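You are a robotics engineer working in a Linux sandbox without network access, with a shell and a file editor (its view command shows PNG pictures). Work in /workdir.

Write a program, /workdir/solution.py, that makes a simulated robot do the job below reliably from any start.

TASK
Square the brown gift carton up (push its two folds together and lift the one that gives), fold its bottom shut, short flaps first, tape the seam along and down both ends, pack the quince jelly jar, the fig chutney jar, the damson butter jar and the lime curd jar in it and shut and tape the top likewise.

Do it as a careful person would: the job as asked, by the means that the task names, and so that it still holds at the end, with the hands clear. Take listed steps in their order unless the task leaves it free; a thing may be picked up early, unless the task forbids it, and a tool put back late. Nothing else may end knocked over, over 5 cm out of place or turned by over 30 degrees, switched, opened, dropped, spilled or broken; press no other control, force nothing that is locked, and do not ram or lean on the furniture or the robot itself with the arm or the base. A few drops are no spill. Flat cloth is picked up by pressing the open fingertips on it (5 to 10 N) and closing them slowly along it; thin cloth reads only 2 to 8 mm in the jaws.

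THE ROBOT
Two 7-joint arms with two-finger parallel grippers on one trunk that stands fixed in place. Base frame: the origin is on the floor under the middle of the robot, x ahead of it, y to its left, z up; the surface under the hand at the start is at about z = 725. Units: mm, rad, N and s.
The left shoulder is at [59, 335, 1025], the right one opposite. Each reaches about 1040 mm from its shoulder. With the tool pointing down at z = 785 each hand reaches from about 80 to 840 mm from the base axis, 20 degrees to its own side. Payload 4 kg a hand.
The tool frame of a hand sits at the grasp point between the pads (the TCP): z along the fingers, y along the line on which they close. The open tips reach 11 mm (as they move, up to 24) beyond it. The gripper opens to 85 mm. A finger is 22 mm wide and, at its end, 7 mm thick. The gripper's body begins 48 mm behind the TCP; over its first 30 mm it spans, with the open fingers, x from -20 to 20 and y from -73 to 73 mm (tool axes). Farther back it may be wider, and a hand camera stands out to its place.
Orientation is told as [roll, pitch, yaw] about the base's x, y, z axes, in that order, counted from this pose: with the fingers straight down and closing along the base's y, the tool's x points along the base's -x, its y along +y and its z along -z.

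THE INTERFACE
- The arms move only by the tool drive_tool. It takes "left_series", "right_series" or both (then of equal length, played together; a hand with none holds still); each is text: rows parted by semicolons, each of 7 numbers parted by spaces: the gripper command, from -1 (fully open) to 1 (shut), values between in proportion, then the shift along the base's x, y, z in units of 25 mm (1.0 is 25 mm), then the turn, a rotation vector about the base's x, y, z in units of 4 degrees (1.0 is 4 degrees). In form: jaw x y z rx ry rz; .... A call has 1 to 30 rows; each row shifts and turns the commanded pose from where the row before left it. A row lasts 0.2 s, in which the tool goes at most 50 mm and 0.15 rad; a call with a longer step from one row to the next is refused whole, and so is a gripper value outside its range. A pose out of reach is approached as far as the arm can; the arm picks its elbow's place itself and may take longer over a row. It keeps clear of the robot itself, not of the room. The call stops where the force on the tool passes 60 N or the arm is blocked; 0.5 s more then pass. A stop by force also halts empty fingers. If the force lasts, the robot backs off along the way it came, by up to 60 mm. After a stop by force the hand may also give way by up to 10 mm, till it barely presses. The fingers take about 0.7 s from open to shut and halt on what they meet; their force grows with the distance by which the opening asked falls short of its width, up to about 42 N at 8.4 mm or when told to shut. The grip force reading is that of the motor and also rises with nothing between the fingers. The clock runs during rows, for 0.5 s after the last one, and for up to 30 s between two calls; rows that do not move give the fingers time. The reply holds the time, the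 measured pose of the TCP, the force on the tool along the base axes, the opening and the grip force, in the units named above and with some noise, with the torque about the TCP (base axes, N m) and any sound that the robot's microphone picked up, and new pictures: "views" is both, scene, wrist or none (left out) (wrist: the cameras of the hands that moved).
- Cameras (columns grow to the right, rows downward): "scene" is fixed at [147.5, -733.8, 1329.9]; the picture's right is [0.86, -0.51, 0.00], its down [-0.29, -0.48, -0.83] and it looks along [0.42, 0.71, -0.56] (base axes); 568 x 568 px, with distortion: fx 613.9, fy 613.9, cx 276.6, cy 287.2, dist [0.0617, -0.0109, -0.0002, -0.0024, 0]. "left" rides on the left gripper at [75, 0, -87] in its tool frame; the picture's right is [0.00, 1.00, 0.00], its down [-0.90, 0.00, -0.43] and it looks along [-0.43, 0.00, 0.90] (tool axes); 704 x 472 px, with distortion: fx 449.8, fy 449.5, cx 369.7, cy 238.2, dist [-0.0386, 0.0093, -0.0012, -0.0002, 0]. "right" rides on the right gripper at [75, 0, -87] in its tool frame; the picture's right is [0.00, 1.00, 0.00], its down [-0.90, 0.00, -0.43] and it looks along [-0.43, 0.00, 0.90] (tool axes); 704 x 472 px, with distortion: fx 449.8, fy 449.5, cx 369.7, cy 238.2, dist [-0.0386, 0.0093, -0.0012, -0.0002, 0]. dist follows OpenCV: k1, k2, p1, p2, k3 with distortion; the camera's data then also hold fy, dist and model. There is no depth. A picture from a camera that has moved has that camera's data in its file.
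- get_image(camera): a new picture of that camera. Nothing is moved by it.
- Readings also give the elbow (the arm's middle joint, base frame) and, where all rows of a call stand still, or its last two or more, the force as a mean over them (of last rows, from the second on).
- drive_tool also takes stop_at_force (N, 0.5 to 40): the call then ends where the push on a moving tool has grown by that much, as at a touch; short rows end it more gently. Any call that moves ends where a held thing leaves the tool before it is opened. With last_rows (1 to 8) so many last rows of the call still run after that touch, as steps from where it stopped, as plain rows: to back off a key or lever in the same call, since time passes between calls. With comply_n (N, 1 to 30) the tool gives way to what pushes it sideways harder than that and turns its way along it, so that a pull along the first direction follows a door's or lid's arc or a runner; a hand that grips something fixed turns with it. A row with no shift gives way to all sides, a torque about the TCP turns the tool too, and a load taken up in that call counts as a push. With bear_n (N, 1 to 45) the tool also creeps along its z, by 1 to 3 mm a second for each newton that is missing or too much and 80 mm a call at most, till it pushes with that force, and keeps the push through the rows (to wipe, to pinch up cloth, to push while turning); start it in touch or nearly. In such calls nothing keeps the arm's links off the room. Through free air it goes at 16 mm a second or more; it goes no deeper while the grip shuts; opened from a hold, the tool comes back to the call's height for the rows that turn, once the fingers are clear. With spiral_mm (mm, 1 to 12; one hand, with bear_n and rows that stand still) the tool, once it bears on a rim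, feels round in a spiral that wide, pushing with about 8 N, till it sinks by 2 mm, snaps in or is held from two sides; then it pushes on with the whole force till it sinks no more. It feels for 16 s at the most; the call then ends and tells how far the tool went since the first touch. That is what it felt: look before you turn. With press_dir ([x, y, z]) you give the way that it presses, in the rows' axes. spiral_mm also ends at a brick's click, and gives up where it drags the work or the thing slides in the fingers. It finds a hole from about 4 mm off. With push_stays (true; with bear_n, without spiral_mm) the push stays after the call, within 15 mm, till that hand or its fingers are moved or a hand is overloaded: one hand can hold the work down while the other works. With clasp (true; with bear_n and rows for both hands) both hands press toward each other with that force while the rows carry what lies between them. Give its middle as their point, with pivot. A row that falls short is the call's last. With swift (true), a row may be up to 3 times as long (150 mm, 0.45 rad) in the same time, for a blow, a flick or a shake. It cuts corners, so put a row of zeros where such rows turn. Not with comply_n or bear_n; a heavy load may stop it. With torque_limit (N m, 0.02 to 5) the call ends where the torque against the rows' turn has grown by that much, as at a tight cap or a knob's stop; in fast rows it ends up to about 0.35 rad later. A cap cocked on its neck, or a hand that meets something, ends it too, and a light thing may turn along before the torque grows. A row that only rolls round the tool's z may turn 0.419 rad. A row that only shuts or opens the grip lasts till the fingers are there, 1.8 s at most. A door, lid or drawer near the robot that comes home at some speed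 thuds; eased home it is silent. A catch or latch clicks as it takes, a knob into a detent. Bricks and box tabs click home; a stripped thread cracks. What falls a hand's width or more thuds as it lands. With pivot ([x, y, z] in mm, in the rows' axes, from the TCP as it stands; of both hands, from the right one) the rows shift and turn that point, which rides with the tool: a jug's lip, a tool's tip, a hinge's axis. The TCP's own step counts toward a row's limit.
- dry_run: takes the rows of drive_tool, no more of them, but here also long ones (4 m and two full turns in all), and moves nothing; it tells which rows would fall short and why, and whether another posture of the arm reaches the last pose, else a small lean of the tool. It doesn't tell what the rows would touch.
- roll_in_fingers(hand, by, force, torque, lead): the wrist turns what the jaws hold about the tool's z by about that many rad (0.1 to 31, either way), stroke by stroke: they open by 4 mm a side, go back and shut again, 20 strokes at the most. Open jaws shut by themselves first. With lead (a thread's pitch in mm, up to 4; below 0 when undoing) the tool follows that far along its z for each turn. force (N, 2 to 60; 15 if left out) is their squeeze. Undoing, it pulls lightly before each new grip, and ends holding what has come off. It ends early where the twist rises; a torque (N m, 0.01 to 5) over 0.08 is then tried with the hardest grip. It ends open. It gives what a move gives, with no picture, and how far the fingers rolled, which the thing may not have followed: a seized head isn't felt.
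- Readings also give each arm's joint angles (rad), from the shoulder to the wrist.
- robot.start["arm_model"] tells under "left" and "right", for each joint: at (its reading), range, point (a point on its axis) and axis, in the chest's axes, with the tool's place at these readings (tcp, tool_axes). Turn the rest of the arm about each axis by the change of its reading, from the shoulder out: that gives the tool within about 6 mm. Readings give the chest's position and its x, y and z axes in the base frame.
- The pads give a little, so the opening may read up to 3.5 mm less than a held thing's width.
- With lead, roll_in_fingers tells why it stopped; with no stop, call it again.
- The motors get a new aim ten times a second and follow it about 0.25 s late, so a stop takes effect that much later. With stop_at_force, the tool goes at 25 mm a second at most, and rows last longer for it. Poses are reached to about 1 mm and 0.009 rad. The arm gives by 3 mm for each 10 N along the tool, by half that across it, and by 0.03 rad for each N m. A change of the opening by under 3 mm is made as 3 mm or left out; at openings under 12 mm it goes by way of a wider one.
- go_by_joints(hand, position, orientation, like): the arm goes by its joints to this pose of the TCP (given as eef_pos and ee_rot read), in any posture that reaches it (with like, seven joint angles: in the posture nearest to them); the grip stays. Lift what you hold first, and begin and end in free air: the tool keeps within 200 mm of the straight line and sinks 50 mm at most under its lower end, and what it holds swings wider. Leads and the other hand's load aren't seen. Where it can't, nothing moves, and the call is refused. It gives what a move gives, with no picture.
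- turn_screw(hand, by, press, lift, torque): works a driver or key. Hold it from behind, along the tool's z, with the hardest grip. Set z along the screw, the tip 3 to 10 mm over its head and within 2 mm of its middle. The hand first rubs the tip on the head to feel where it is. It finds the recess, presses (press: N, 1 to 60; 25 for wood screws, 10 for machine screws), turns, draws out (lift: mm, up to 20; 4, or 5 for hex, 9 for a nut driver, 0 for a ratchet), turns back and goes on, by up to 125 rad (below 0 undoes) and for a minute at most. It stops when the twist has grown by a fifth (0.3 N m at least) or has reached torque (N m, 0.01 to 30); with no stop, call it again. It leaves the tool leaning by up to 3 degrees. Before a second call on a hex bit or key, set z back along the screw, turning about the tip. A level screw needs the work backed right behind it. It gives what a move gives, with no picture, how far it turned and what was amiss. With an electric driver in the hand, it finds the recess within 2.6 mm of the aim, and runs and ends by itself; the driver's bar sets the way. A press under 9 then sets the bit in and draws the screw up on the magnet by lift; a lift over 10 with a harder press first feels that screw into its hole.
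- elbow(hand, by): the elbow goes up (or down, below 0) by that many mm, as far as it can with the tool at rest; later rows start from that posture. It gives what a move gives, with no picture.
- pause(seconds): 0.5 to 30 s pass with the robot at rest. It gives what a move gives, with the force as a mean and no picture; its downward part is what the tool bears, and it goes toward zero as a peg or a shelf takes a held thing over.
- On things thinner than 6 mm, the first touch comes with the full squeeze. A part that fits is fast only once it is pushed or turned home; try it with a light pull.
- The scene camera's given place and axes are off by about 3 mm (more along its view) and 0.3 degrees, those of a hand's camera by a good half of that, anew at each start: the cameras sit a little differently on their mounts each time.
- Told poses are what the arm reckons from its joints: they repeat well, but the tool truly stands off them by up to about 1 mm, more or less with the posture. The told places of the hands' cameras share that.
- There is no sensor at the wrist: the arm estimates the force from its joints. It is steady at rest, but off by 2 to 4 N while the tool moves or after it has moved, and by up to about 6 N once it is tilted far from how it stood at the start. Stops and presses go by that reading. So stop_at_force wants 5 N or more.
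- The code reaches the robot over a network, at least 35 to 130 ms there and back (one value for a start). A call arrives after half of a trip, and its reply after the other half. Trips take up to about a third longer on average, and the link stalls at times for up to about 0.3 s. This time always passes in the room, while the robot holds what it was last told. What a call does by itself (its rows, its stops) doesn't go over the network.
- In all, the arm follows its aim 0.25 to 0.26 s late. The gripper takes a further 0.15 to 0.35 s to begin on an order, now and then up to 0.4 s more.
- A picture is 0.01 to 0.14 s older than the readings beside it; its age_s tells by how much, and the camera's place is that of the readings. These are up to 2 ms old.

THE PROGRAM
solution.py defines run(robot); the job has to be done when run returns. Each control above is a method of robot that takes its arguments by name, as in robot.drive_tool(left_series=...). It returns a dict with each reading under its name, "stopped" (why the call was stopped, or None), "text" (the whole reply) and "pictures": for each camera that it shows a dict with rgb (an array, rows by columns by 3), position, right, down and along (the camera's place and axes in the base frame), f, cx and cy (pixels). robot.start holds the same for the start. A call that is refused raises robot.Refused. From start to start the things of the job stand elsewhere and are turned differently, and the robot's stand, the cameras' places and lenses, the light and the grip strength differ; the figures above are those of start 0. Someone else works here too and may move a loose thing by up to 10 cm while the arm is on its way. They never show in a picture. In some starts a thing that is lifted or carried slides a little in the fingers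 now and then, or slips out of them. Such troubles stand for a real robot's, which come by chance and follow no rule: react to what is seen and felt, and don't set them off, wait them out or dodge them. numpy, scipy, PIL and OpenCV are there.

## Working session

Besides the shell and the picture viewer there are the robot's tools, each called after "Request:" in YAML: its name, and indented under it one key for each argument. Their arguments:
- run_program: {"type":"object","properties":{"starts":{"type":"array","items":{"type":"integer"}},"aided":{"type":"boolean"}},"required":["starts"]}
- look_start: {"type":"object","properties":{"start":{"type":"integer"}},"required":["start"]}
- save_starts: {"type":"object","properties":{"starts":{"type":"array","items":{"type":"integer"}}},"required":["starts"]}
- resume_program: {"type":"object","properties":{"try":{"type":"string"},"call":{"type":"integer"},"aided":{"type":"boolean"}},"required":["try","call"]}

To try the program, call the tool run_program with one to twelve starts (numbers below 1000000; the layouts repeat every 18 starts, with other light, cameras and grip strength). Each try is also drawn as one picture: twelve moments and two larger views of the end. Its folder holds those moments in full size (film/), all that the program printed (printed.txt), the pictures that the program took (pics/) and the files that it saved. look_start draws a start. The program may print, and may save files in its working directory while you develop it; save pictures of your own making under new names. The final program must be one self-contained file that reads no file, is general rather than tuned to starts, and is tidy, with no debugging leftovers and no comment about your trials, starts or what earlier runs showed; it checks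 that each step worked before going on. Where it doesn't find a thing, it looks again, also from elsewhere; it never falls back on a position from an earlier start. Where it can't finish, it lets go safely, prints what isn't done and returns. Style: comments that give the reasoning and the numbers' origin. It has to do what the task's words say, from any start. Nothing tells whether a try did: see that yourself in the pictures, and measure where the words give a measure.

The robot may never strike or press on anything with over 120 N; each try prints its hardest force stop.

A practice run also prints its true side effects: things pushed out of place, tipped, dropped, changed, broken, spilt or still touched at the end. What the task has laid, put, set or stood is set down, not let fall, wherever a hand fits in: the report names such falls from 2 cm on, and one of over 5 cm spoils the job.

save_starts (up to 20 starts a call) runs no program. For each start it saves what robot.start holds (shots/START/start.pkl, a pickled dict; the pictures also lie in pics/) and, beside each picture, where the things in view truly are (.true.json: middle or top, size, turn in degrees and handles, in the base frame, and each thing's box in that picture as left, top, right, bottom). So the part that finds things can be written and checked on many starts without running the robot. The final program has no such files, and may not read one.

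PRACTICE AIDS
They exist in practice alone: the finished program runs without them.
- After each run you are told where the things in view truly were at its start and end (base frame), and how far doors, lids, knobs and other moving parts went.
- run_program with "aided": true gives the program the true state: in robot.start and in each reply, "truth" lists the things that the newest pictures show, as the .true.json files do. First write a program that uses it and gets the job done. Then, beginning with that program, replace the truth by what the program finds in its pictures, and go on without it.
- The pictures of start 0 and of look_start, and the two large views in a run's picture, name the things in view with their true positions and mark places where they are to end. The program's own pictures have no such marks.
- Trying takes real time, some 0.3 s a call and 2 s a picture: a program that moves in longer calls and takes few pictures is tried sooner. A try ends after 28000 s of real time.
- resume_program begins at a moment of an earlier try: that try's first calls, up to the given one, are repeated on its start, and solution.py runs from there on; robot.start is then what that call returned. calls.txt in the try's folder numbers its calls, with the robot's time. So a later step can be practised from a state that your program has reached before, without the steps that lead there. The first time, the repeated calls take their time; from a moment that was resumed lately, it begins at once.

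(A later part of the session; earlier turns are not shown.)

Request:
run_program:
  starts: [0,1,2,4,5,6]
  aided: true

```text
start 0: the program ran to its end; ended at 37 s after 11 calls; force stops 0; side effects: none; picture: runs/046_start0/film.png
truly, at the start (base frame, mm): brown gift carton middle [524.0, -174.0, 727.0], turned -74.0 degrees; quince jelly jar middle [526.0, 157.0, 760.0], turned -144.0 degrees; brown gift carton inside top [483.0, -185.0, 798.0], turned -74.0 degrees; fig chutney jar middle [469.0, 93.0, 760.0], turned -135.0 degrees; damson butter jar middle [593.0, 97.0, 760.0], turned -126.0 degrees; lime curd jar middle [536.0, 33.0, 760.0], turned -117.0 degrees; yellow jar tray middle [531.0, 95.0, 731.0], turned -132.0 degrees; brown gift carton left bottom flap middle [440.0, -171.0, 733.0], turned to 0.0 degrees (shut 90.0, open 0.0); brown gift carton left wall middle [517.0, -149.0, 733.0], turned to 2.0 degrees (shut 90.0, open 0.0); brown gift carton front bottom flap middle [443.0, -196.0, 727.0], turned to 0.0 degrees (shut 90.0, open 0.0); brown gift carton back bottom flap middle [480.0, -331.0, 736.0], turned to 0.0 degrees (shut 90.0, open 0.0); brown gift carton back wall middle [561.0, -308.0, 736.0], turned to 178.0 degrees (shut 90.0, open 0.0); teal shorts middle [660.0, 363.0, 761.0], its own corners (two of the hem, then the upper outer ends) [[621.0, 315.0, 730.0], [731.0, 335.0, 730.0], [748.0, 312.0, 754.0], [618.0, 272.0, 734.0]], the middle of its top edge [746.0, 355.0, 774.0], 20% lying open; brown gift carton right bottom flap middle [491.0, -354.0, 729.0], turned to -0.0 degrees (shut 90.0, open 0.0); brown gift carton right wall middle [568.0, -333.0, 729.0], turned to 2.0 degrees (shut 90.0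, open 0.0); brown gift carton left top flap middle [594.0, -128.0, 733.0], turned to 0.0 degrees (shut 90.0, open 0.0)
truly, at the end (base frame, mm): brown gift carton middle [524.0, -174.0, 727.0], turned -74.0 degrees; quince jelly jar middle [526.0, 157.0, 760.0], turned -144.0 degrees; brown gift carton inside top [483.0, -185.0, 798.0], turned -74.0 degrees; fig chutney jar middle [469.0, 93.0, 760.0], turned -135.0 degrees; damson butter jar middle [593.0, 97.0, 760.0], turned -126.0 degrees; lime curd jar middle [536.0, 33.0, 760.0], turned -117.0 degrees; red tape gun middle [484.0, -523.0, 754.0], turned -4.0 degrees; yellow jar tray middle [531.0, 95.0, 731.0], turned -132.0 degrees; brown gift carton right bottom flap middle [491.0, -354.0, 729.0], turned to -0.0 degrees (shut 90.0, open 0.0); brown gift carton back bottom flap middle [480.0, -331.0, 736.0], turned to 0.0 degrees (shut 90.0, open 0.0); brown gift carton right wall middle [568.0, -333.0, 729.0], turned to 2.0 degrees (shut 90.0, open 0.0); brown gift carton back wall middle [561.0, -308.0, 736.0], turned to 178.0 degrees (shut 90.0, open 0.0); brown gift carton left wall middle [517.0, -149.0, 733.0], turned to 2.0 degrees (shut 90.0, open 0.0); brown gift carton left top flap middle [594.0, -128.0, 733.0], turned to 0.0 degrees (shut 90.0, open 0.0); brown gift carton left bottom flap middle [440.0, -171.0, 733.0], turned to 0.0 degrees (shut 90.0, open 0.0); brown gift carton front top flap middle [605.0, -151.0, 727.0], turned to 0.0 degrees (shut 90.0, open 0.0)
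truly, parts that move: brown gift carton left bottom flap turns from 90 (shut) to 0 (open) degrees: 0 at the start, 0 to 0 on the way, 0 at the end; brown gift carton left wall turns from 90 (shut) to 0 (open) degrees: 2 at the start, 2 to 2 on the way, 2 at the end; brown gift carton front bottom flap turns from 90 (shut) to 0 (open) degrees: 0 at the start, 0 to 0 on the way, 0 at the end; brown gift carton back bottom flap turns from 90 (shut) to 0 (open) degrees: 0 at the start, 0 to 0 on the way, 0 at the end; brown gift carton back wall turns from 90 (shut) to 0 (open) degrees: 178 at the start, 178 to 178 on the way, 178 at the end; brown gift carton right bottom flap turns from 90 (shut) to 0 (open) degrees: -0 at the start, -0 to -0 on the way, -0 at the end; brown gift carton right wall turns from 90 (shut) to 0 (open) degrees: 2 at the start, 2 to 2 on the way, 2 at the end; brown gift carton left top flap turns from 90 (shut) to 0 (open) degrees: 0 at the start, 0 to 0 on the way, 0 at the end
rest 23.5 [-0.127, 0.4, -0.852, 1.388, 0.3, 1.489, -0.705] [-0.948, 0.538, -1.22, 1.381, 0.501, 1.562, -0.225]
36.6 38 grip 30.3 gun [484.0, -523.0, 754.0] -4.0 jars [531.  95. 760.]

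start 1: the program ran to its end; ended at 36 s after 11 calls; force stops 0; side effects: none; picture: runs/046_start1/film.png
truly, at the start (base frame, mm): brown gift carton middle [585.0, -184.0, 727.0], turned -84.0 degrees; quince jelly jar middle [600.0, 128.0, 760.0], turned 160.0 degrees; brown gift carton inside top [543.0, -189.0, 798.0], turned -84.0 degrees; fig chutney jar middle [515.0, 140.0, 760.0], turned 169.0 degrees; damson butter jar middle [588.0, 39.0, 760.0], turned 178.0 degrees; lime curd jar middle [502.0, 51.0, 760.0], turned -173.0 degrees; brown gift carton back bottom flap middle [516.0, -332.0, 736.0], turned to 0.0 degrees (shut 90.0, open 0.0); brown gift carton front bottom flap middle [501.0, -193.0, 727.0], turned to 0.0 degrees (shut 90.0, open 0.0); brown gift carton left bottom flap middle [502.0, -168.0, 733.0], turned to 0.0 degrees (shut 90.0, open 0.0); brown gift carton right bottom flap middle [523.0, -357.0, 729.0], turned to -0.0 degrees (shut 90.0, open 0.0); brown gift carton back wall middle [600.0, -323.0, 736.0], turned to 178.0 degrees (shut 90.0, open 0.0); brown gift carton left wall middle [582.0, -159.0, 733.0], turned to 2.0 degrees (shut 90.0, open 0.0); brown gift carton right wall middle [602.0, -348.0, 729.0], turned to 2.0 degrees (shut 90.0, open 0.0); yellow jar tray middle [551.0, 89.0, 731.0], turned 172.0 degrees; brown gift carton back top flap middle [683.0, -314.0, 736.0], turned to 0.0 degrees (shut 90.0, open 0.0); brown gift carton left top flap middle [661.0, -151.0, 733.0], turned to 0.0 degrees (shut 90.0, open 0.0)
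truly, at the end (base frame, mm): brown gift carton middle [585.0, -184.0, 727.0], turned -84.0 degrees; quince jelly jar middle [600.0, 128.0, 760.0], turned 160.0 degrees; fig chutney jar middle [515.0, 140.0, 760.0], turned 169.0 degrees; damson butter jar middle [588.0, 39.0, 760.0], turned 178.0 degrees; lime curd jar middle [502.0, 51.0, 760.0], turned -173.0 degrees; red tape gun middle [512.0, -542.0, 754.0], turned 20.0 degrees; yellow jar tray middle [551.0, 89.0, 731.0], turned 172.0 degrees; brown gift carton right bottom flap middle [523.0, -357.0, 729.0], turned to -0.0 degrees (shut 90.0, open 0.0); brown gift carton back bottom flap middle [516.0, -332.0, 736.0], turned to 0.0 degrees (shut 90.0, open 0.0); brown gift carton right wall middle [602.0, -348.0, 729.0], turned to 2.0 degrees (shut 90.0, open 0.0); brown gift carton back wall middle [600.0, -323.0, 736.0], turned to 178.0 degrees (shut 90.0, open 0.0); brown gift carton left bottom flap middle [502.0, -168.0, 733.0], turned to 0.0 degrees (shut 90.0, open 0.0); brown gift carton left wall middle [582.0, -159.0, 733.0], turned to 2.0 degrees (shut 90.0, open 0.0); brown gift carton front bottom flap middle [501.0, -193.0, 727.0], turned to 0.0 degrees (shut 90.0, open 0.0); brown gift carton left top flap middle [661.0, -151.0, 733.0], turned to 0.0 degrees (shut 90.0, open 0.0); brown gift carton front top flap middle [668.0, -175.0, 727.0], turned to 0.0 degrees (shut 90.0, open 0.0)
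truly, parts that move: brown gift carton back bottom flap turns from 90 (shut) to 0 (open) degrees: 0 at the start, 0 to 0 on the way, 0 at the end; brown gift carton front bottom flap turns from 90 (shut) to 0 (open) degrees: 0 at the start, 0 to 0 on the way, 0 at the end; brown gift carton left bottom flap turns from 90 (shut) to 0 (open) degrees: 0 at the start, 0 to 0 on the way, 0 at the end; brown gift carton right bottom flap turns from 90 (shut) to 0 (open) degrees: -0 at the start, -0 to -0 on the way, -0 at the end; brown gift carton back wall turns from 90 (shut) to 0 (open) degrees: 178 at the start, 178 to 178 on the way, 178 at the end; brown gift carton left wall turns from 90 (shut) to 0 (open) degrees: 2 at the start, 2 to 2 on the way, 2 at the end; brown gift carton right wall turns from 90 (shut) to 0 (open) degrees: 2 at the start, 2 to 2 on the way, 2 at the end; brown gift carton back top flap turns from 90 (shut) to 0 (open) degrees: 0 at the start, 0 to 0 on the way, 0 at the end
rest 22.4 [-0.126, 0.396, -0.845, 1.388, 0.295, 1.491, -0.703] [-0.949, 0.543, -1.229, 1.379, 0.506, 1.566, -0.225]
35.8 36 grip 34.9 gun [512.0, -542.0, 754.0] 20.0 jars [551.25  89.5  760.  ]

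start 2: the program ran to its end; ended at 37 s after 11 calls; force stops 0; side effects: none; picture: runs/046_start2/film.png
truly, at the start (base frame, mm): brown gift carton middle [513.0, -157.0, 727.0], turned 177.0 degrees; quince jelly jar middle [432.0, 168.0, 760.0], turned 179.0 degrees; brown gift carton inside top [515.0, -115.0, 798.0], turned 177.0 degrees; fig chutney jar middle [347.0, 153.0, 760.0], turned -172.0 degrees; damson butter jar middle [448.0, 80.0, 760.0], turned -163.0 degrees; lime curd jar middle [364.0, 64.0, 760.0], turned -154.0 degrees; brown gift carton left top flap middle [535.0, -238.0, 733.0], turned to 0.0 degrees (shut 90.0, open 0.0); brown gift carton left wall middle [538.0, -158.0, 733.0], turned to 2.0 degrees (shut 90.0, open 0.0); brown gift carton front top flap middle [509.0, -241.0, 727.0], turned to 0.0 degrees (shut 90.0, open 0.0); yellow jar tray middle [398.0, 116.0, 731.0], turned -169.0 degrees; brown gift carton back top flap middle [369.0, -234.0, 736.0], turned to 0.0 degrees (shut 90.0, open 0.0); brown gift carton back wall middle [373.0, -150.0, 736.0], turned to 178.0 degrees (shut 90.0, open 0.0); brown gift carton left bottom flap middle [542.0, -78.0, 733.0], turned to 0.0 degrees (shut 90.0, open 0.0); brown gift carton front bottom flap middle [517.0, -73.0, 727.0], turned to 0.0 degrees (shut 90.0, open 0.0); brown gift carton back bottom flap middle [377.0, -66.0, 736.0], turned to 0.0 degrees (shut 90.0, open 0.0); parcel leaflet middle [830.0, -250.0, 858.0], turned -90.0 degrees
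truly, at the end (base frame, mm): brown gift carton middle [513.0, -157.0, 727.0], turned 177.0 degrees; quince jelly jar middle [432.0, 168.0, 760.0], turned 179.0 degrees; brown gift carton inside top [515.0, -115.0, 798.0], turned 177.0 degrees; fig chutney jar middle [347.0, 153.0, 760.0], turned -172.0 degrees; damson butter jar middle [448.0, 80.0, 760.0], turned -163.0 degrees; lime curd jar middle [364.0, 64.0, 760.0], turned -154.0 degrees; red tape gun middle [480.0, -549.0, 754.0], turned 0.0 degrees; yellow jar tray middle [398.0, 116.0, 731.0], turned -169.0 degrees; brown gift carton back bottom flap middle [377.0, -66.0, 736.0], turned to 0.0 degrees (shut 90.0, open 0.0); brown gift carton front bottom flap middle [517.0, -73.0, 727.0], turned to 0.0 degrees (shut 90.0, open 0.0); brown gift carton back wall middle [373.0, -150.0, 736.0], turned to 178.0 degrees (shut 90.0, open 0.0); brown gift carton left bottom flap middle [542.0, -78.0, 733.0], turned to 0.0 degrees (shut 90.0, open 0.0); brown gift carton back top flap middle [369.0, -234.0, 736.0], turned to 0.0 degrees (shut 90.0, open 0.0); brown gift carton front top flap middle [509.0, -241.0, 727.0], turned to 0.0 degrees (shut 90.0, open 0.0); brown gift carton left top flap middle [535.0, -238.0, 733.0], turned to 0.0 degrees (shut 90.0, open 0.0); brown gift carton right top flap middle [345.0, -229.0, 729.0], turned to -0.0 degrees (shut 90.0, open 0.0)
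truly, parts that move: brown gift carton left top flap turns from 90 (shut) to 0 (open) degrees: 0 at the start, 0 to 0 on the way, 0 at the end; brown gift carton left wall turns from 90 (shut) to 0 (open) degrees: 2 at the start, 2 to 2 on the way, 2 at the end; brown gift carton front top flap turns from 90 (shut) to 0 (open) degrees: 0 at the start, 0 to 0 on the way, 0 at the end; brown gift carton back top flap turns from 90 (shut) to 0 (open) degrees: 0 at the start, 0 to 0 on the way, 0 at the end; brown gift carton back wall turns from 90 (shut) to 0 (open) degrees: 178 at the start, 178 to 178 on the way, 178 at the end; brown gift carton left bottom flap turns from 90 (shut) to 0 (open) degrees: 0 at the start, 0 to 0 on the way, 0 at the end; brown gift carton front bottom flap turns from 90 (shut) to 0 (open) degrees: 0 at the start, 0 to 0 on the way, 0 at the end; brown gift carton back bottom flap turns from 90 (shut) to 0 (open) degrees: 0 at the start, 0 to 0 on the way, 0 at the end
rest 23.3 [-0.138, 0.4, -0.859, 1.389, 0.297, 1.487, -0.703] [-0.944, 0.534, -1.211, 1.377, 0.494, 1.562, -0.22]
36.7 40 grip 14.2 gun [480.0, -549.0, 754.0] 0.0 jars [397.75 116.25 760.  ]

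start 4: the program ran to its end; ended at 39 s after 11 calls; force stops 0; side effects: none; picture: runs/046_start4/film.png
truly, at the start (base frame, mm): brown gift carton middle [417.0, -181.0, 727.0], turned -114.0 degrees; quince jelly jar middle [345.0, 142.0, 760.0], turned -67.0 degrees; brown gift carton inside top [379.0, -164.0, 798.0], turned -114.0 degrees; fig chutney jar middle [394.0, 71.0, 760.0], turned -58.0 degrees; damson butter jar middle [419.0, 193.0, 760.0], turned -49.0 degrees; lime curd jar middle [468.0, 123.0, 760.0], turned -40.0 degrees; brown gift carton left top flap middle [501.0, -190.0, 733.0], turned to 0.0 degrees (shut 90.0, open 0.0); brown gift carton front top flap middle [494.0, -215.0, 727.0], turned to 0.0 degrees (shut 90.0, open 0.0); brown gift carton left wall middle [427.0, -158.0, 733.0], turned to 2.0 degrees (shut 90.0, open 0.0); brown gift carton back top flap middle [438.0, -343.0, 736.0], turned to 0.0 degrees (shut 90.0, open 0.0); brown gift carton left bottom flap middle [354.0, -126.0, 733.0], turned to 0.0 degrees (shut 90.0, open 0.0); brown gift carton back wall middle [361.0, -309.0, 736.0], turned to 178.0 degrees (shut 90.0, open 0.0); brown gift carton front bottom flap middle [341.0, -147.0, 727.0], turned to 0.0 degrees (shut 90.0, open 0.0); brown gift carton right top flap middle [424.0, -364.0, 729.0], turned to -0.0 degrees (shut 90.0, open 0.0); parcel leaflet middle [782.0, -164.0, 858.0], turned -93.0 degrees; brown gift carton right wall middle [351.0, -332.0, 729.0], turned to 2.0 degrees (shut 90.0, open 0.0)
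truly, at the end (base frame, mm): brown gift carton middle [417.0, -181.0, 727.0], turned -114.0 degrees; quince jelly jar middle [345.0, 142.0, 760.0], turned -67.0 degrees; fig chutney jar middle [394.0, 71.0, 760.0], turned -58.0 degrees; damson butter jar middle [419.0, 193.0, 760.0], turned -49.0 degrees; lime curd jar middle [468.0, 123.0, 760.0], turned -40.0 degrees; red tape gun middle [442.0, -491.0, 754.0], turned 0.0 degrees; yellow jar tray middle [406.0, 132.0, 731.0], turned -55.0 degrees; brown gift carton right top flap middle [424.0, -364.0, 729.0], turned to -0.0 degrees (shut 90.0, open 0.0); brown gift carton back top flap middle [438.0, -343.0, 736.0], turned to 0.0 degrees (shut 90.0, open 0.0); brown gift carton right wall middle [351.0, -332.0, 729.0], turned to 2.0 degrees (shut 90.0, open 0.0); brown gift carton back wall middle [361.0, -309.0, 736.0], turned to 178.0 degrees (shut 90.0, open 0.0); brown gift carton right bottom flap middle [278.0, -300.0, 729.0], turned to -0.0 degrees (shut 90.0, open 0.0); brown gift carton back bottom flap middle [284.0, -275.0, 736.0], turned to 0.0 degrees (shut 90.0, open 0.0); brown gift carton left bottom flap middle [354.0, -126.0, 733.0], turned to 0.0 degrees (shut 90.0, open 0.0); brown gift carton front top flap middle [494.0, -215.0, 727.0], turned to 0.0 degrees (shut 90.0, open 0.0); brown gift carton front bottom flap middle [341.0, -147.0, 727.0], turned to 0.0 degrees (shut 90.0, open 0.0)
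truly, parts that move: brown gift carton left top flap turns from 90 (shut) to 0 (open) degrees: 0 at the start, 0 to 0 on the way, 0 at the end; brown gift carton front top flap turns from 90 (shut) to 0 (open) degrees: 0 at the start, 0 to 0 on the way, 0 at the end; brown gift carton left wall turns from 90 (shut) to 0 (open) degrees: 2 at the start, 2 to 2 on the way, 2 at the end; brown gift carton back top flap turns from 90 (shut) to 0 (open) degrees: 0 at the start, 0 to 0 on the way, 0 at the end; brown gift carton left bottom flap turns from 90 (shut) to 0 (open) degrees: 0 at the start, 0 to 0 on the way, 0 at the end; brown gift carton back wall turns from 90 (shut) to 0 (open) degrees: 178 at the start, 178 to 178 on the way, 178 at the end; brown gift carton front bottom flap turns from 90 (shut) to 0 (open) degrees: 0 at the start, 0 to 0 on the way, 0 at the end; brown gift carton right top flap turns from 90 (shut) to 0 (open) degrees: -0 at the start, -0 to -0 on the way, -0 at the end
rest 24.7 [-0.134, 0.4, -0.855, 1.389, 0.295, 1.487, -0.703] [-0.949, 0.543, -1.227, 1.379, 0.501, 1.564, -0.232]
39.0 39 grip 23.0 gun [442.0, -491.0, 754.0] 0.0 jars [406.5  132.25 760.  ]

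start 5: the program ran to its end; ended at 38 s after 11 calls; force stops 0; side effects: none; picture: runs/046_start5/film.png
truly, at the start (base frame, mm): brown gift carton middle [469.0, -143.0, 727.0], turned -96.0 degrees; quince jelly jar middle [431.0, 116.0, 760.0], turned 10.0 degrees; brown gift carton inside top [427.0, -138.0, 798.0], turned -96.0 degrees; fig chutney jar middle [510.0, 148.0, 760.0], turned 19.0 degrees; damson butter jar middle [397.0, 199.0, 760.0], turned 28.0 degrees; lime curd jar middle [476.0, 232.0, 760.0], turned 37.0 degrees; yellow jar tray middle [454.0, 174.0, 731.0], turned 22.0 degrees; brown gift carton left wall middle [472.0, -118.0, 733.0], turned to 2.0 degrees (shut 90.0, open 0.0); brown gift carton left bottom flap middle [392.0, -109.0, 733.0], turned to 0.0 degrees (shut 90.0, open 0.0); brown gift carton front bottom flap middle [386.0, -134.0, 727.0], turned to 0.0 degrees (shut 90.0, open 0.0); brown gift carton back wall middle [455.0, -282.0, 736.0], turned to 178.0 degrees (shut 90.0, open 0.0); brown gift carton left top flap middle [551.0, -126.0, 733.0], turned to 0.0 degrees (shut 90.0, open 0.0); brown gift carton back bottom flap middle [371.0, -273.0, 736.0], turned to 0.0 degrees (shut 90.0, open 0.0); brown gift carton front top flap middle [553.0, -151.0, 727.0], turned to 0.0 degrees (shut 90.0, open 0.0); brown gift carton right wall middle [452.0, -307.0, 729.0], turned to 2.0 degrees (shut 90.0, open 0.0); brown gift carton right bottom flap middle [373.0, -298.0, 729.0], turned to -0.0 degrees (shut 90.0, open 0.0)
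truly, at the end (base frame, mm): brown gift carton middle [469.0, -143.0, 727.0], turned -96.0 degrees; quince jelly jar middle [431.0, 116.0, 760.0], turned 10.0 degrees; brown gift carton inside top [427.0, -138.0, 798.0], turned -96.0 degrees; fig chutney jar middle [510.0, 148.0, 760.0], turned 19.0 degrees; damson butter jar middle [397.0, 199.0, 760.0], turned 28.0 degrees; lime curd jar middle [476.0, 232.0, 760.0], turned 37.0 degrees; red tape gun middle [474.0, -464.0, 754.0], turned 3.0 degrees; yellow jar tray middle [454.0, 174.0, 731.0], turned 22.0 degrees; brown gift carton right wall middle [452.0, -307.0, 729.0], turned to 2.0 degrees (shut 90.0, open 0.0); brown gift carton right bottom flap middle [373.0, -298.0, 729.0], turned to -0.0 degrees (shut 90.0, open 0.0); brown gift carton back wall middle [455.0, -282.0, 736.0], turned to 178.0 degrees (shut 90.0, open 0.0); brown gift carton right top flap middle [532.0, -315.0, 729.0], turned to -0.0 degrees (shut 90.0, open 0.0); brown gift carton back bottom flap middle [371.0, -273.0, 736.0], turned to 0.0 degrees (shut 90.0, open 0.0); brown gift carton back top flap middle [538.0, -291.0, 736.0], turned to 0.0 degrees (shut 90.0, open 0.0); brown gift carton left bottom flap middle [392.0, -109.0, 733.0], turned to 0.0 degrees (shut 90.0, open 0.0); brown gift carton left wall middle [472.0, -118.0, 733.0], turned to 2.0 degrees (shut 90.0, open 0.0)
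truly, parts that move: brown gift carton left wall turns from 90 (shut) to 0 (open) degrees: 2 at the start, 2 to 2 on the way, 2 at the end; brown gift carton left bottom flap turns from 90 (shut) to 0 (open) degrees: 0 at the start, 0 to 0 on the way, 0 at the end; brown gift carton front bottom flap turns from 90 (shut) to 0 (open) degrees: 0 at the start, 0 to 0 on the way, 0 at the end; brown gift carton back wall turns from 90 (shut) to 0 (open) degrees: 178 at the start, 178 to 178 on the way, 178 at the end; brown gift carton left top flap turns from 90 (shut) to 0 (open) degrees: 0 at the start, 0 to 0 on the way, 0 at the end; brown gift carton back bottom flap turns from 90 (shut) to 0 (open) degrees: 0 at the start, 0 to 0 on the way, 0 at the end; brown gift carton front top flap turns from 90 (shut) to 0 (open) degrees: 0 at the start, 0 to 0 on the way, 0 at the end; brown gift carton right wall turns from 90 (shut) to 0 (open) degrees: 2 at the start, 2 to 2 on the way, 2 at the end
rest 25.3 [-0.136, 0.401, -0.862, 1.389, 0.304, 1.489, -0.716] [-0.946, 0.539, -1.22, 1.375, 0.501, 1.564, -0.222]
38.2 38 grip 18.0 gun [474.0, -464.0, 754.0] 3.0 jars [453.5  173.75 760.  ]

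start 6: the program ran to its end; ended at 38 s after 11 calls; force stops 0; side effects: none; picture: runs/046_start6/film.png
truly, at the start (base frame, mm): brown gift carton middle [517.0, -225.0, 727.0], turned -102.0 degrees; quince jelly jar middle [370.0, 78.0, 760.0], turned -7.0 degrees; brown gift carton inside top [476.0, -216.0, 798.0], turned -102.0 degrees; fig chutney jar middle [455.0, 86.0, 760.0], turned 2.0 degrees; damson butter jar middle [362.0, 168.0, 760.0], turned 11.0 degrees; lime curd jar middle [448.0, 176.0, 760.0], turned 20.0 degrees; brown gift carton left wall middle [522.0, -201.0, 733.0], turned to 2.0 degrees (shut 90.0, open 0.0); brown gift carton left bottom flap middle [444.0, -184.0, 733.0], turned to 0.0 degrees (shut 90.0, open 0.0); brown gift carton back wall middle [487.0, -362.0, 736.0], turned to 178.0 degrees (shut 90.0, open 0.0); brown gift carton front bottom flap middle [435.0, -207.0, 727.0], turned to 0.0 degrees (shut 90.0, open 0.0); brown gift carton back bottom flap middle [405.0, -344.0, 736.0], turned to 0.0 degrees (shut 90.0, open 0.0); yellow jar tray middle [409.0, 127.0, 731.0], turned 5.0 degrees; brown gift carton left top flap middle [600.0, -218.0, 733.0], turned to 0.0 degrees (shut 90.0, open 0.0); brown gift carton front top flap middle [599.0, -243.0, 727.0], turned to 0.0 degrees (shut 90.0, open 0.0); brown gift carton back top flap middle [569.0, -380.0, 736.0], turned to 0.0 degrees (shut 90.0, open 0.0); parcel leaflet middle [830.0, -283.0, 858.0], turned -87.0 degrees
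truly, at the end (base frame, mm): brown gift carton middle [517.0, -225.0, 727.0], turned -102.0 degrees; quince jelly jar middle [370.0, 78.0, 760.0], turned -7.0 degrees; brown gift carton inside top [476.0, -216.0, 798.0], turned -102.0 degrees; fig chutney jar middle [455.0, 86.0, 760.0], turned 2.0 degrees; damson butter jar middle [362.0, 168.0, 760.0], turned 11.0 degrees; lime curd jar middle [448.0, 176.0, 760.0], turned 20.0 degrees; red tape gun middle [464.0, -586.0, 754.0], turned 5.0 degrees; yellow jar tray middle [409.0, 127.0, 731.0], turned 5.0 degrees; brown gift carton right wall middle [482.0, -387.0, 729.0], turned to 2.0 degrees (shut 90.0, open 0.0); brown gift carton right bottom flap middle [403.0, -369.0, 729.0], turned to -0.0 degrees (shut 90.0, open 0.0); brown gift carton back wall middle [487.0, -362.0, 736.0], turned to 178.0 degrees (shut 90.0, open 0.0); brown gift carton right top flap middle [560.0, -403.0, 729.0], turned to -0.0 degrees (shut 90.0, open 0.0); brown gift carton back bottom flap middle [405.0, -344.0, 736.0], turned to 0.0 degrees (shut 90.0, open 0.0); brown gift carton back top flap middle [569.0, -380.0, 736.0], turned to 0.0 degrees (shut 90.0, open 0.0); brown gift carton left bottom flap middle [444.0, -184.0, 733.0], turned to 0.0 degrees (shut 90.0, open 0.0); brown gift carton front bottom flap middle [435.0, -207.0, 727.0], turned to 0.0 degrees (shut 90.0, open 0.0)
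truly, parts that move: brown gift carton left wall turns from 90 (shut) to 0 (open) degrees: 2 at the start, 2 to 2 on the way, 2 at the end; brown gift carton left bottom flap turns from 90 (shut) to 0 (open) degrees: 0 at the start, 0 to 0 on the way, 0 at the end; brown gift carton back wall turns from 90 (shut) to 0 (open) degrees: 178 at the start, 178 to 178 on the way, 178 at the end; brown gift carton front bottom flap turns from 90 (shut) to 0 (open) degrees: 0 at the start, 0 to 0 on the way, 0 at the end; brown gift carton back bottom flap turns from 90 (shut) to 0 (open) degrees: 0 at the start, 0 to 0 on the way, 0 at the end; brown gift carton left top flap turns from 90 (shut) to 0 (open) degrees: 0 at the start, 0 to 0 on the way, 0 at the end; brown gift carton front top flap turns from 90 (shut) to 0 (open) degrees: 0 at the start, 0 to 0 on the way, 0 at the end; brown gift carton back top flap turns from 90 (shut) to 0 (open) degrees: 0 at the start, 0 to 0 on the way, 0 at the end
rest 24.0 [-0.14, 0.405, -0.873, 1.389, 0.311, 1.492, -0.719] [-0.944, 0.538, -1.213, 1.377, 0.497, 1.562, -0.222]
37.9 39 grip 20.8 gun [464.0, -586.0, 754.0] 5.0 jars [408.75 127.   760.  ]
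```

```bash
cd /workdir; ls; ls src dev; cat src/a_core.py
```

```text
dev
pics
runs
shots
solution.py
src
start0
tmp
dev:
e1.py
e10.py
e11.py
e12.py
e13.py
e14.py
e15.py
e16.py
e17.py
e18.py
e19.py
e2.py
e20.py
e21.py
e22.py
e23.py
e24.py
e25.py
e26.py
e27.py
e28.py
e29.py
e3.py
e30.py
e31.py
e4.py
e5.py
e6.py
e7.py
e8.py
e9.py
kin0.py
kin1.py
lib0.py
lib1.py
mont.py
p1.py
p2.py
p2b.py
p3.py
rd.py
t1.py
t10.py
t2.py
t3.py
t4.py
t5.py
t6.py
t7.py
t8.py
t9.py
vis0.py

src:
a_core.py
dev_survey.py
"""Square up a flat gift carton, tape its bottom, pack four jars, and tape its top.

Units are mm, degrees and N unless a name says otherwise; positions are in the base frame.
The carton is worked at one station between the arms, its seam running away from the robot:
the left hand works its near and left side, the right hand its far and right side.
"""
import re
from collections import namedtuple

import cv2
import numpy as np
from scipy.spatial.transform import Rotation

# ---------------------------------------------------------------- geometry

EX, EY, UP = np.eye(3)
DOWN = np.diag([-1.0, 1.0, -1.0])  # tool axes with the fingers down, closing along y
HANDS = ("left", "right")


class Trouble(Exception):
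    """A step did not work; the message says what was seen or felt."""


class Slip(Trouble):
    """What a hand carried has left it."""


def vec(*values):
    return np.array(values, float)


def unit(v):
    return v / np.linalg.norm(v)


def sin(degrees):
    return np.sin(np.radians(degrees))


def cos(degrees):
    return np.cos(np.radians(degrees))


def turn(axis, degrees):
    return Rotation.from_rotvec(axis * np.radians(degrees)).as_matrix()


def heading(v):
    return np.degrees(np.arctan2(v[1], v[0]))


def wrap(degrees, period=360.0):
    return (degrees + period / 2) % period - period / 2


def at_height(p, z):
    return vec(p[0], p[1], z)


def flat_distance(a, b):
    return np.hypot(a[0] - b[0], a[1] - b[1])


def yawed(degrees):
    """Fingers down; at 0 the hand's camera is on the side toward the robot."""
    return turn(UP, degrees) @ DOWN


def tool_axes(along, camera_side):
    """Tool axes with the fingers pointing one way and the camera on the given side."""
    z = unit(along)
    x = unit(camera_side - z * (camera_side @ z))
    return np.column_stack([x, np.cross(z, x), z])


def tip(side, opening=0.0):
    """The edge of the fingertips on the camera's side (+1) or the other (-1), in tool axes.

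    The fingers are 22 wide and swing on 57 mm links: their ends lie 24 beyond the TCP
    when shut and 11 when fully open.
    """
    return vec(11 * side, 0, 57 * np.sqrt(1 - (opening / 114 - 0.103) ** 2) - 32.7)


# ---------------------------------------------------------------- the arms

OPEN, SHUT = 85.0, 0.0
CAMERA = vec(75, 0, -87)  # in tool axes
# Resting places beside the station, and joint angles that reach them with the elbow up and
# a little outward. Every step starts from this posture, so that the arm, which picks its
# elbow's place itself, goes through the step clear of its joint limits and of the other arm.
REST = {"left": vec(450, 150, 1080), "right": vec(480, -430, 1080)}
POSTURE = {"left": (-0.17, 0.42, -0.92, 1.39, 0.33, 1.49, 2.40),
           "right": (-0.97, 0.57, -1.29, 1.38, 0.55, 1.58, 2.87)}


class Arms:
    """Moves the hands through waypoints (position, axes[, opening]); None keeps a part as it is."""

    def __init__(self, robot):
        self.robot = robot
        self.reading = robot.start
        self.opening = {hand: min(OPEN, self.width(hand)) for hand in HANDS}
        self.aim = {hand: self.pose(hand) for hand in HANDS}
        self.sounds = []

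    def pose(self, hand):
        axes = Rotation.from_euler("xyz", self.reading[hand + "_ee_rot"]).as_matrix() @ DOWN
        return vec(*self.reading[hand + "_eef_pos"]), axes

    def force(self, hand):
        return vec(*self.reading[hand + "_force"])

    def torque(self, hand):
        return vec(*self.reading[hand + "_wrist_torque"])

    def width(self, hand):
        return self.reading[hand + "_grip_width"]

    def note(self, reply):
        self.reading = reply
        for heard in re.findall(r"^heard: (.*)$", reply["text"], re.M):
            self.sounds += heard.split(", ")
        return reply

    def settle(self, *hands):
        """Count the next moves from where these hands really are. Only for hands in free air."""
        for hand in hands:
            self.aim[hand] = self.pose(hand)

    def _rows(self, paths, step, swing):
        """Cut the waypoints into rows of at most step mm and swing rad, as absolute poses."""
        now = {hand: (*self.aim[hand], self.opening[hand]) for hand in paths}
        rows = []
        for points in zip(*paths.values()):
            goal, shift, spin = {}, {}, {}
            for hand, point in zip(paths, points):
                goal[hand] = tuple(old if new is None else new
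                                   for old, new in zip(now[hand], (*point, None)))
                shift[hand] = goal[hand][0] - now[hand][0]
                spin[hand] = Rotation.from_matrix(goal[hand][1] @ now[hand][1].T).as_rotvec()
            count = int(np.ceil(max(max(np.linalg.norm(shift[hand]) / step,
                                        np.linalg.norm(spin[hand]) / swing, 0.5)
                                    for hand in paths) - 1e-6))
            for k in range(1, count + 1):
                rows.append({hand: (now[hand][0] + shift[hand] * k / count,
                                    Rotation.from_rotvec(spin[hand] * k / count).as_matrix() @ now[hand][1],
                                    goal[hand][2]) for hand in paths})
            now = goal
        return rows

    def _series(self, hand, rows):
        text, (p, axes) = [], self.aim[hand]
        for row in rows:
            q, next_axes, opening = row[hand]
            spin = Rotation.from_matrix(next_axes @ axes.T).as_rotvec(degrees=True)
            numbers = (1 - 2 * opening / OPEN, *((q - p) / 25), *(spin / 4))
            text.append(" ".join(f"{n:.4f}" for n in numbers))
            p, axes = q, next_axes
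        return ";".join(text)

    def move(self, left=None, right=None, step=40.0, swing=0.14, rest=0, carrying=(), **options):
        """Play the waypoints, then stand still for rest rows. True if stop_at_force ended it.

        The robot also stops where it believes that a held thing has left a hand. That counts
        only for the hands named in carrying: fingers that leave a flap set it off as well.
        """
        paths = {hand: path for hand, path in zip(HANDS, (left, right)) if path}
        rows = self._rows(paths, step, swing)
        rows += rows[-1:] * rest
        false_alarms = 0
        while rows:
            now, rows = rows[:30], rows[30:]
            series = {hand + "_series": self._series(hand, now) for hand in paths}
            try:
                reply = self.note(self.robot.drive_tool(**series, **options))
            except self.robot.Refused as refusal:
                raise Trouble(f"a move was refused: {refusal}") from None
            why = reply["stopped"]
            where = re.search(r"stopped in row (\d+)(?: \((\w+) hand\))?", reply["text"])
            done = min(int(where[1]), len(now)) if why and where else len(now)
            for hand in paths:
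                self.aim[hand], self.opening[hand] = now[done - 1][hand][:2], now[done - 1][hand][2]
            if not why:
                continue
            self.settle(*HANDS)  # after a stop the robot counts from the measured poses
            if "as much as was asked" in why:
                return True
            if "left the tool" not in why:
                raise Trouble(f"a move was stopped: {why}")
            false_alarms += 1
            if where and where[2] in carrying or false_alarms > 5:
                raise Slip("what was carried left the hand")
            rows = now[done - 1:] + rows
            rows = self._rows({hand: [row[hand] for row in rows] for hand in paths}, step + 1, swing + 0.005)
        for hand in paths:
            if "bear_n" in options:
                self.settle(hand)
            elif np.linalg.norm(self.pose(hand)[0] - self.aim[hand][0]) > 25:
                self.settle(hand)
                raise Trouble(f"the {hand} hand did not get to its aim")
        return False

    def go(self, hand, *waypoints, **options):
        return self.move(**{hand: waypoints}, **options)

    def shift(self, hand, by, **options):
        return self.go(hand, (self.aim[hand][0] + by, None), **options)

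    def grip(self, hand, opening):
        """Drive the jaws to an opening and return the width that they end at."""
        self.go(hand, (None, None, opening), rest=3)
        return self.width(hand)

    def wait(self, seconds):
        self.note(self.robot.pause(seconds=seconds))

    def rest(self, hand, yaw):
        """Take a hand that is in free air to its resting place and posture, at this yaw.

        The left wrist reaches yaws from 0 to 270, the right one from 0 to -270.
        """
        p = self.aim[hand][0]
        self.go(hand, (at_height(p, max(p[2], 1000)), None), (REST[hand], None))
        like = [*POSTURE[hand][:6], POSTURE[hand][6] - float(np.radians(abs(yaw)))]
        try:
            self.note(self.robot.go_by_joints(hand=hand, position=REST[hand].tolist(), like=like,
                                              orientation=[0.0, 0.0, float(np.radians(wrap(yaw)))]))
        except self.robot.Refused as refusal:
            raise Trouble(f"the {hand} arm cannot reach its resting posture: {refusal}") from None
        self.settle(hand)

    def picture(self, hand):
        return self.robot.get_image(camera=hand)["pictures"][hand]

    def look(self, hand, camera_at, yaw=180.0, tilt=15.0):
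        """A picture from a given place of the hand's camera, with the fingers open.

        The camera sits 25 degrees askew on the hand; a tilt of 15 leaves what lies straight
        below it in the part of the picture that the fingers do not cover.
        """
        axes = turn(UP, yaw) @ turn(EY, tilt) @ DOWN
        self.go(hand, (camera_at - axes @ CAMERA, axes, OPEN), rest=1, views="wrist")
        return self.reading["pictures"][hand]
```

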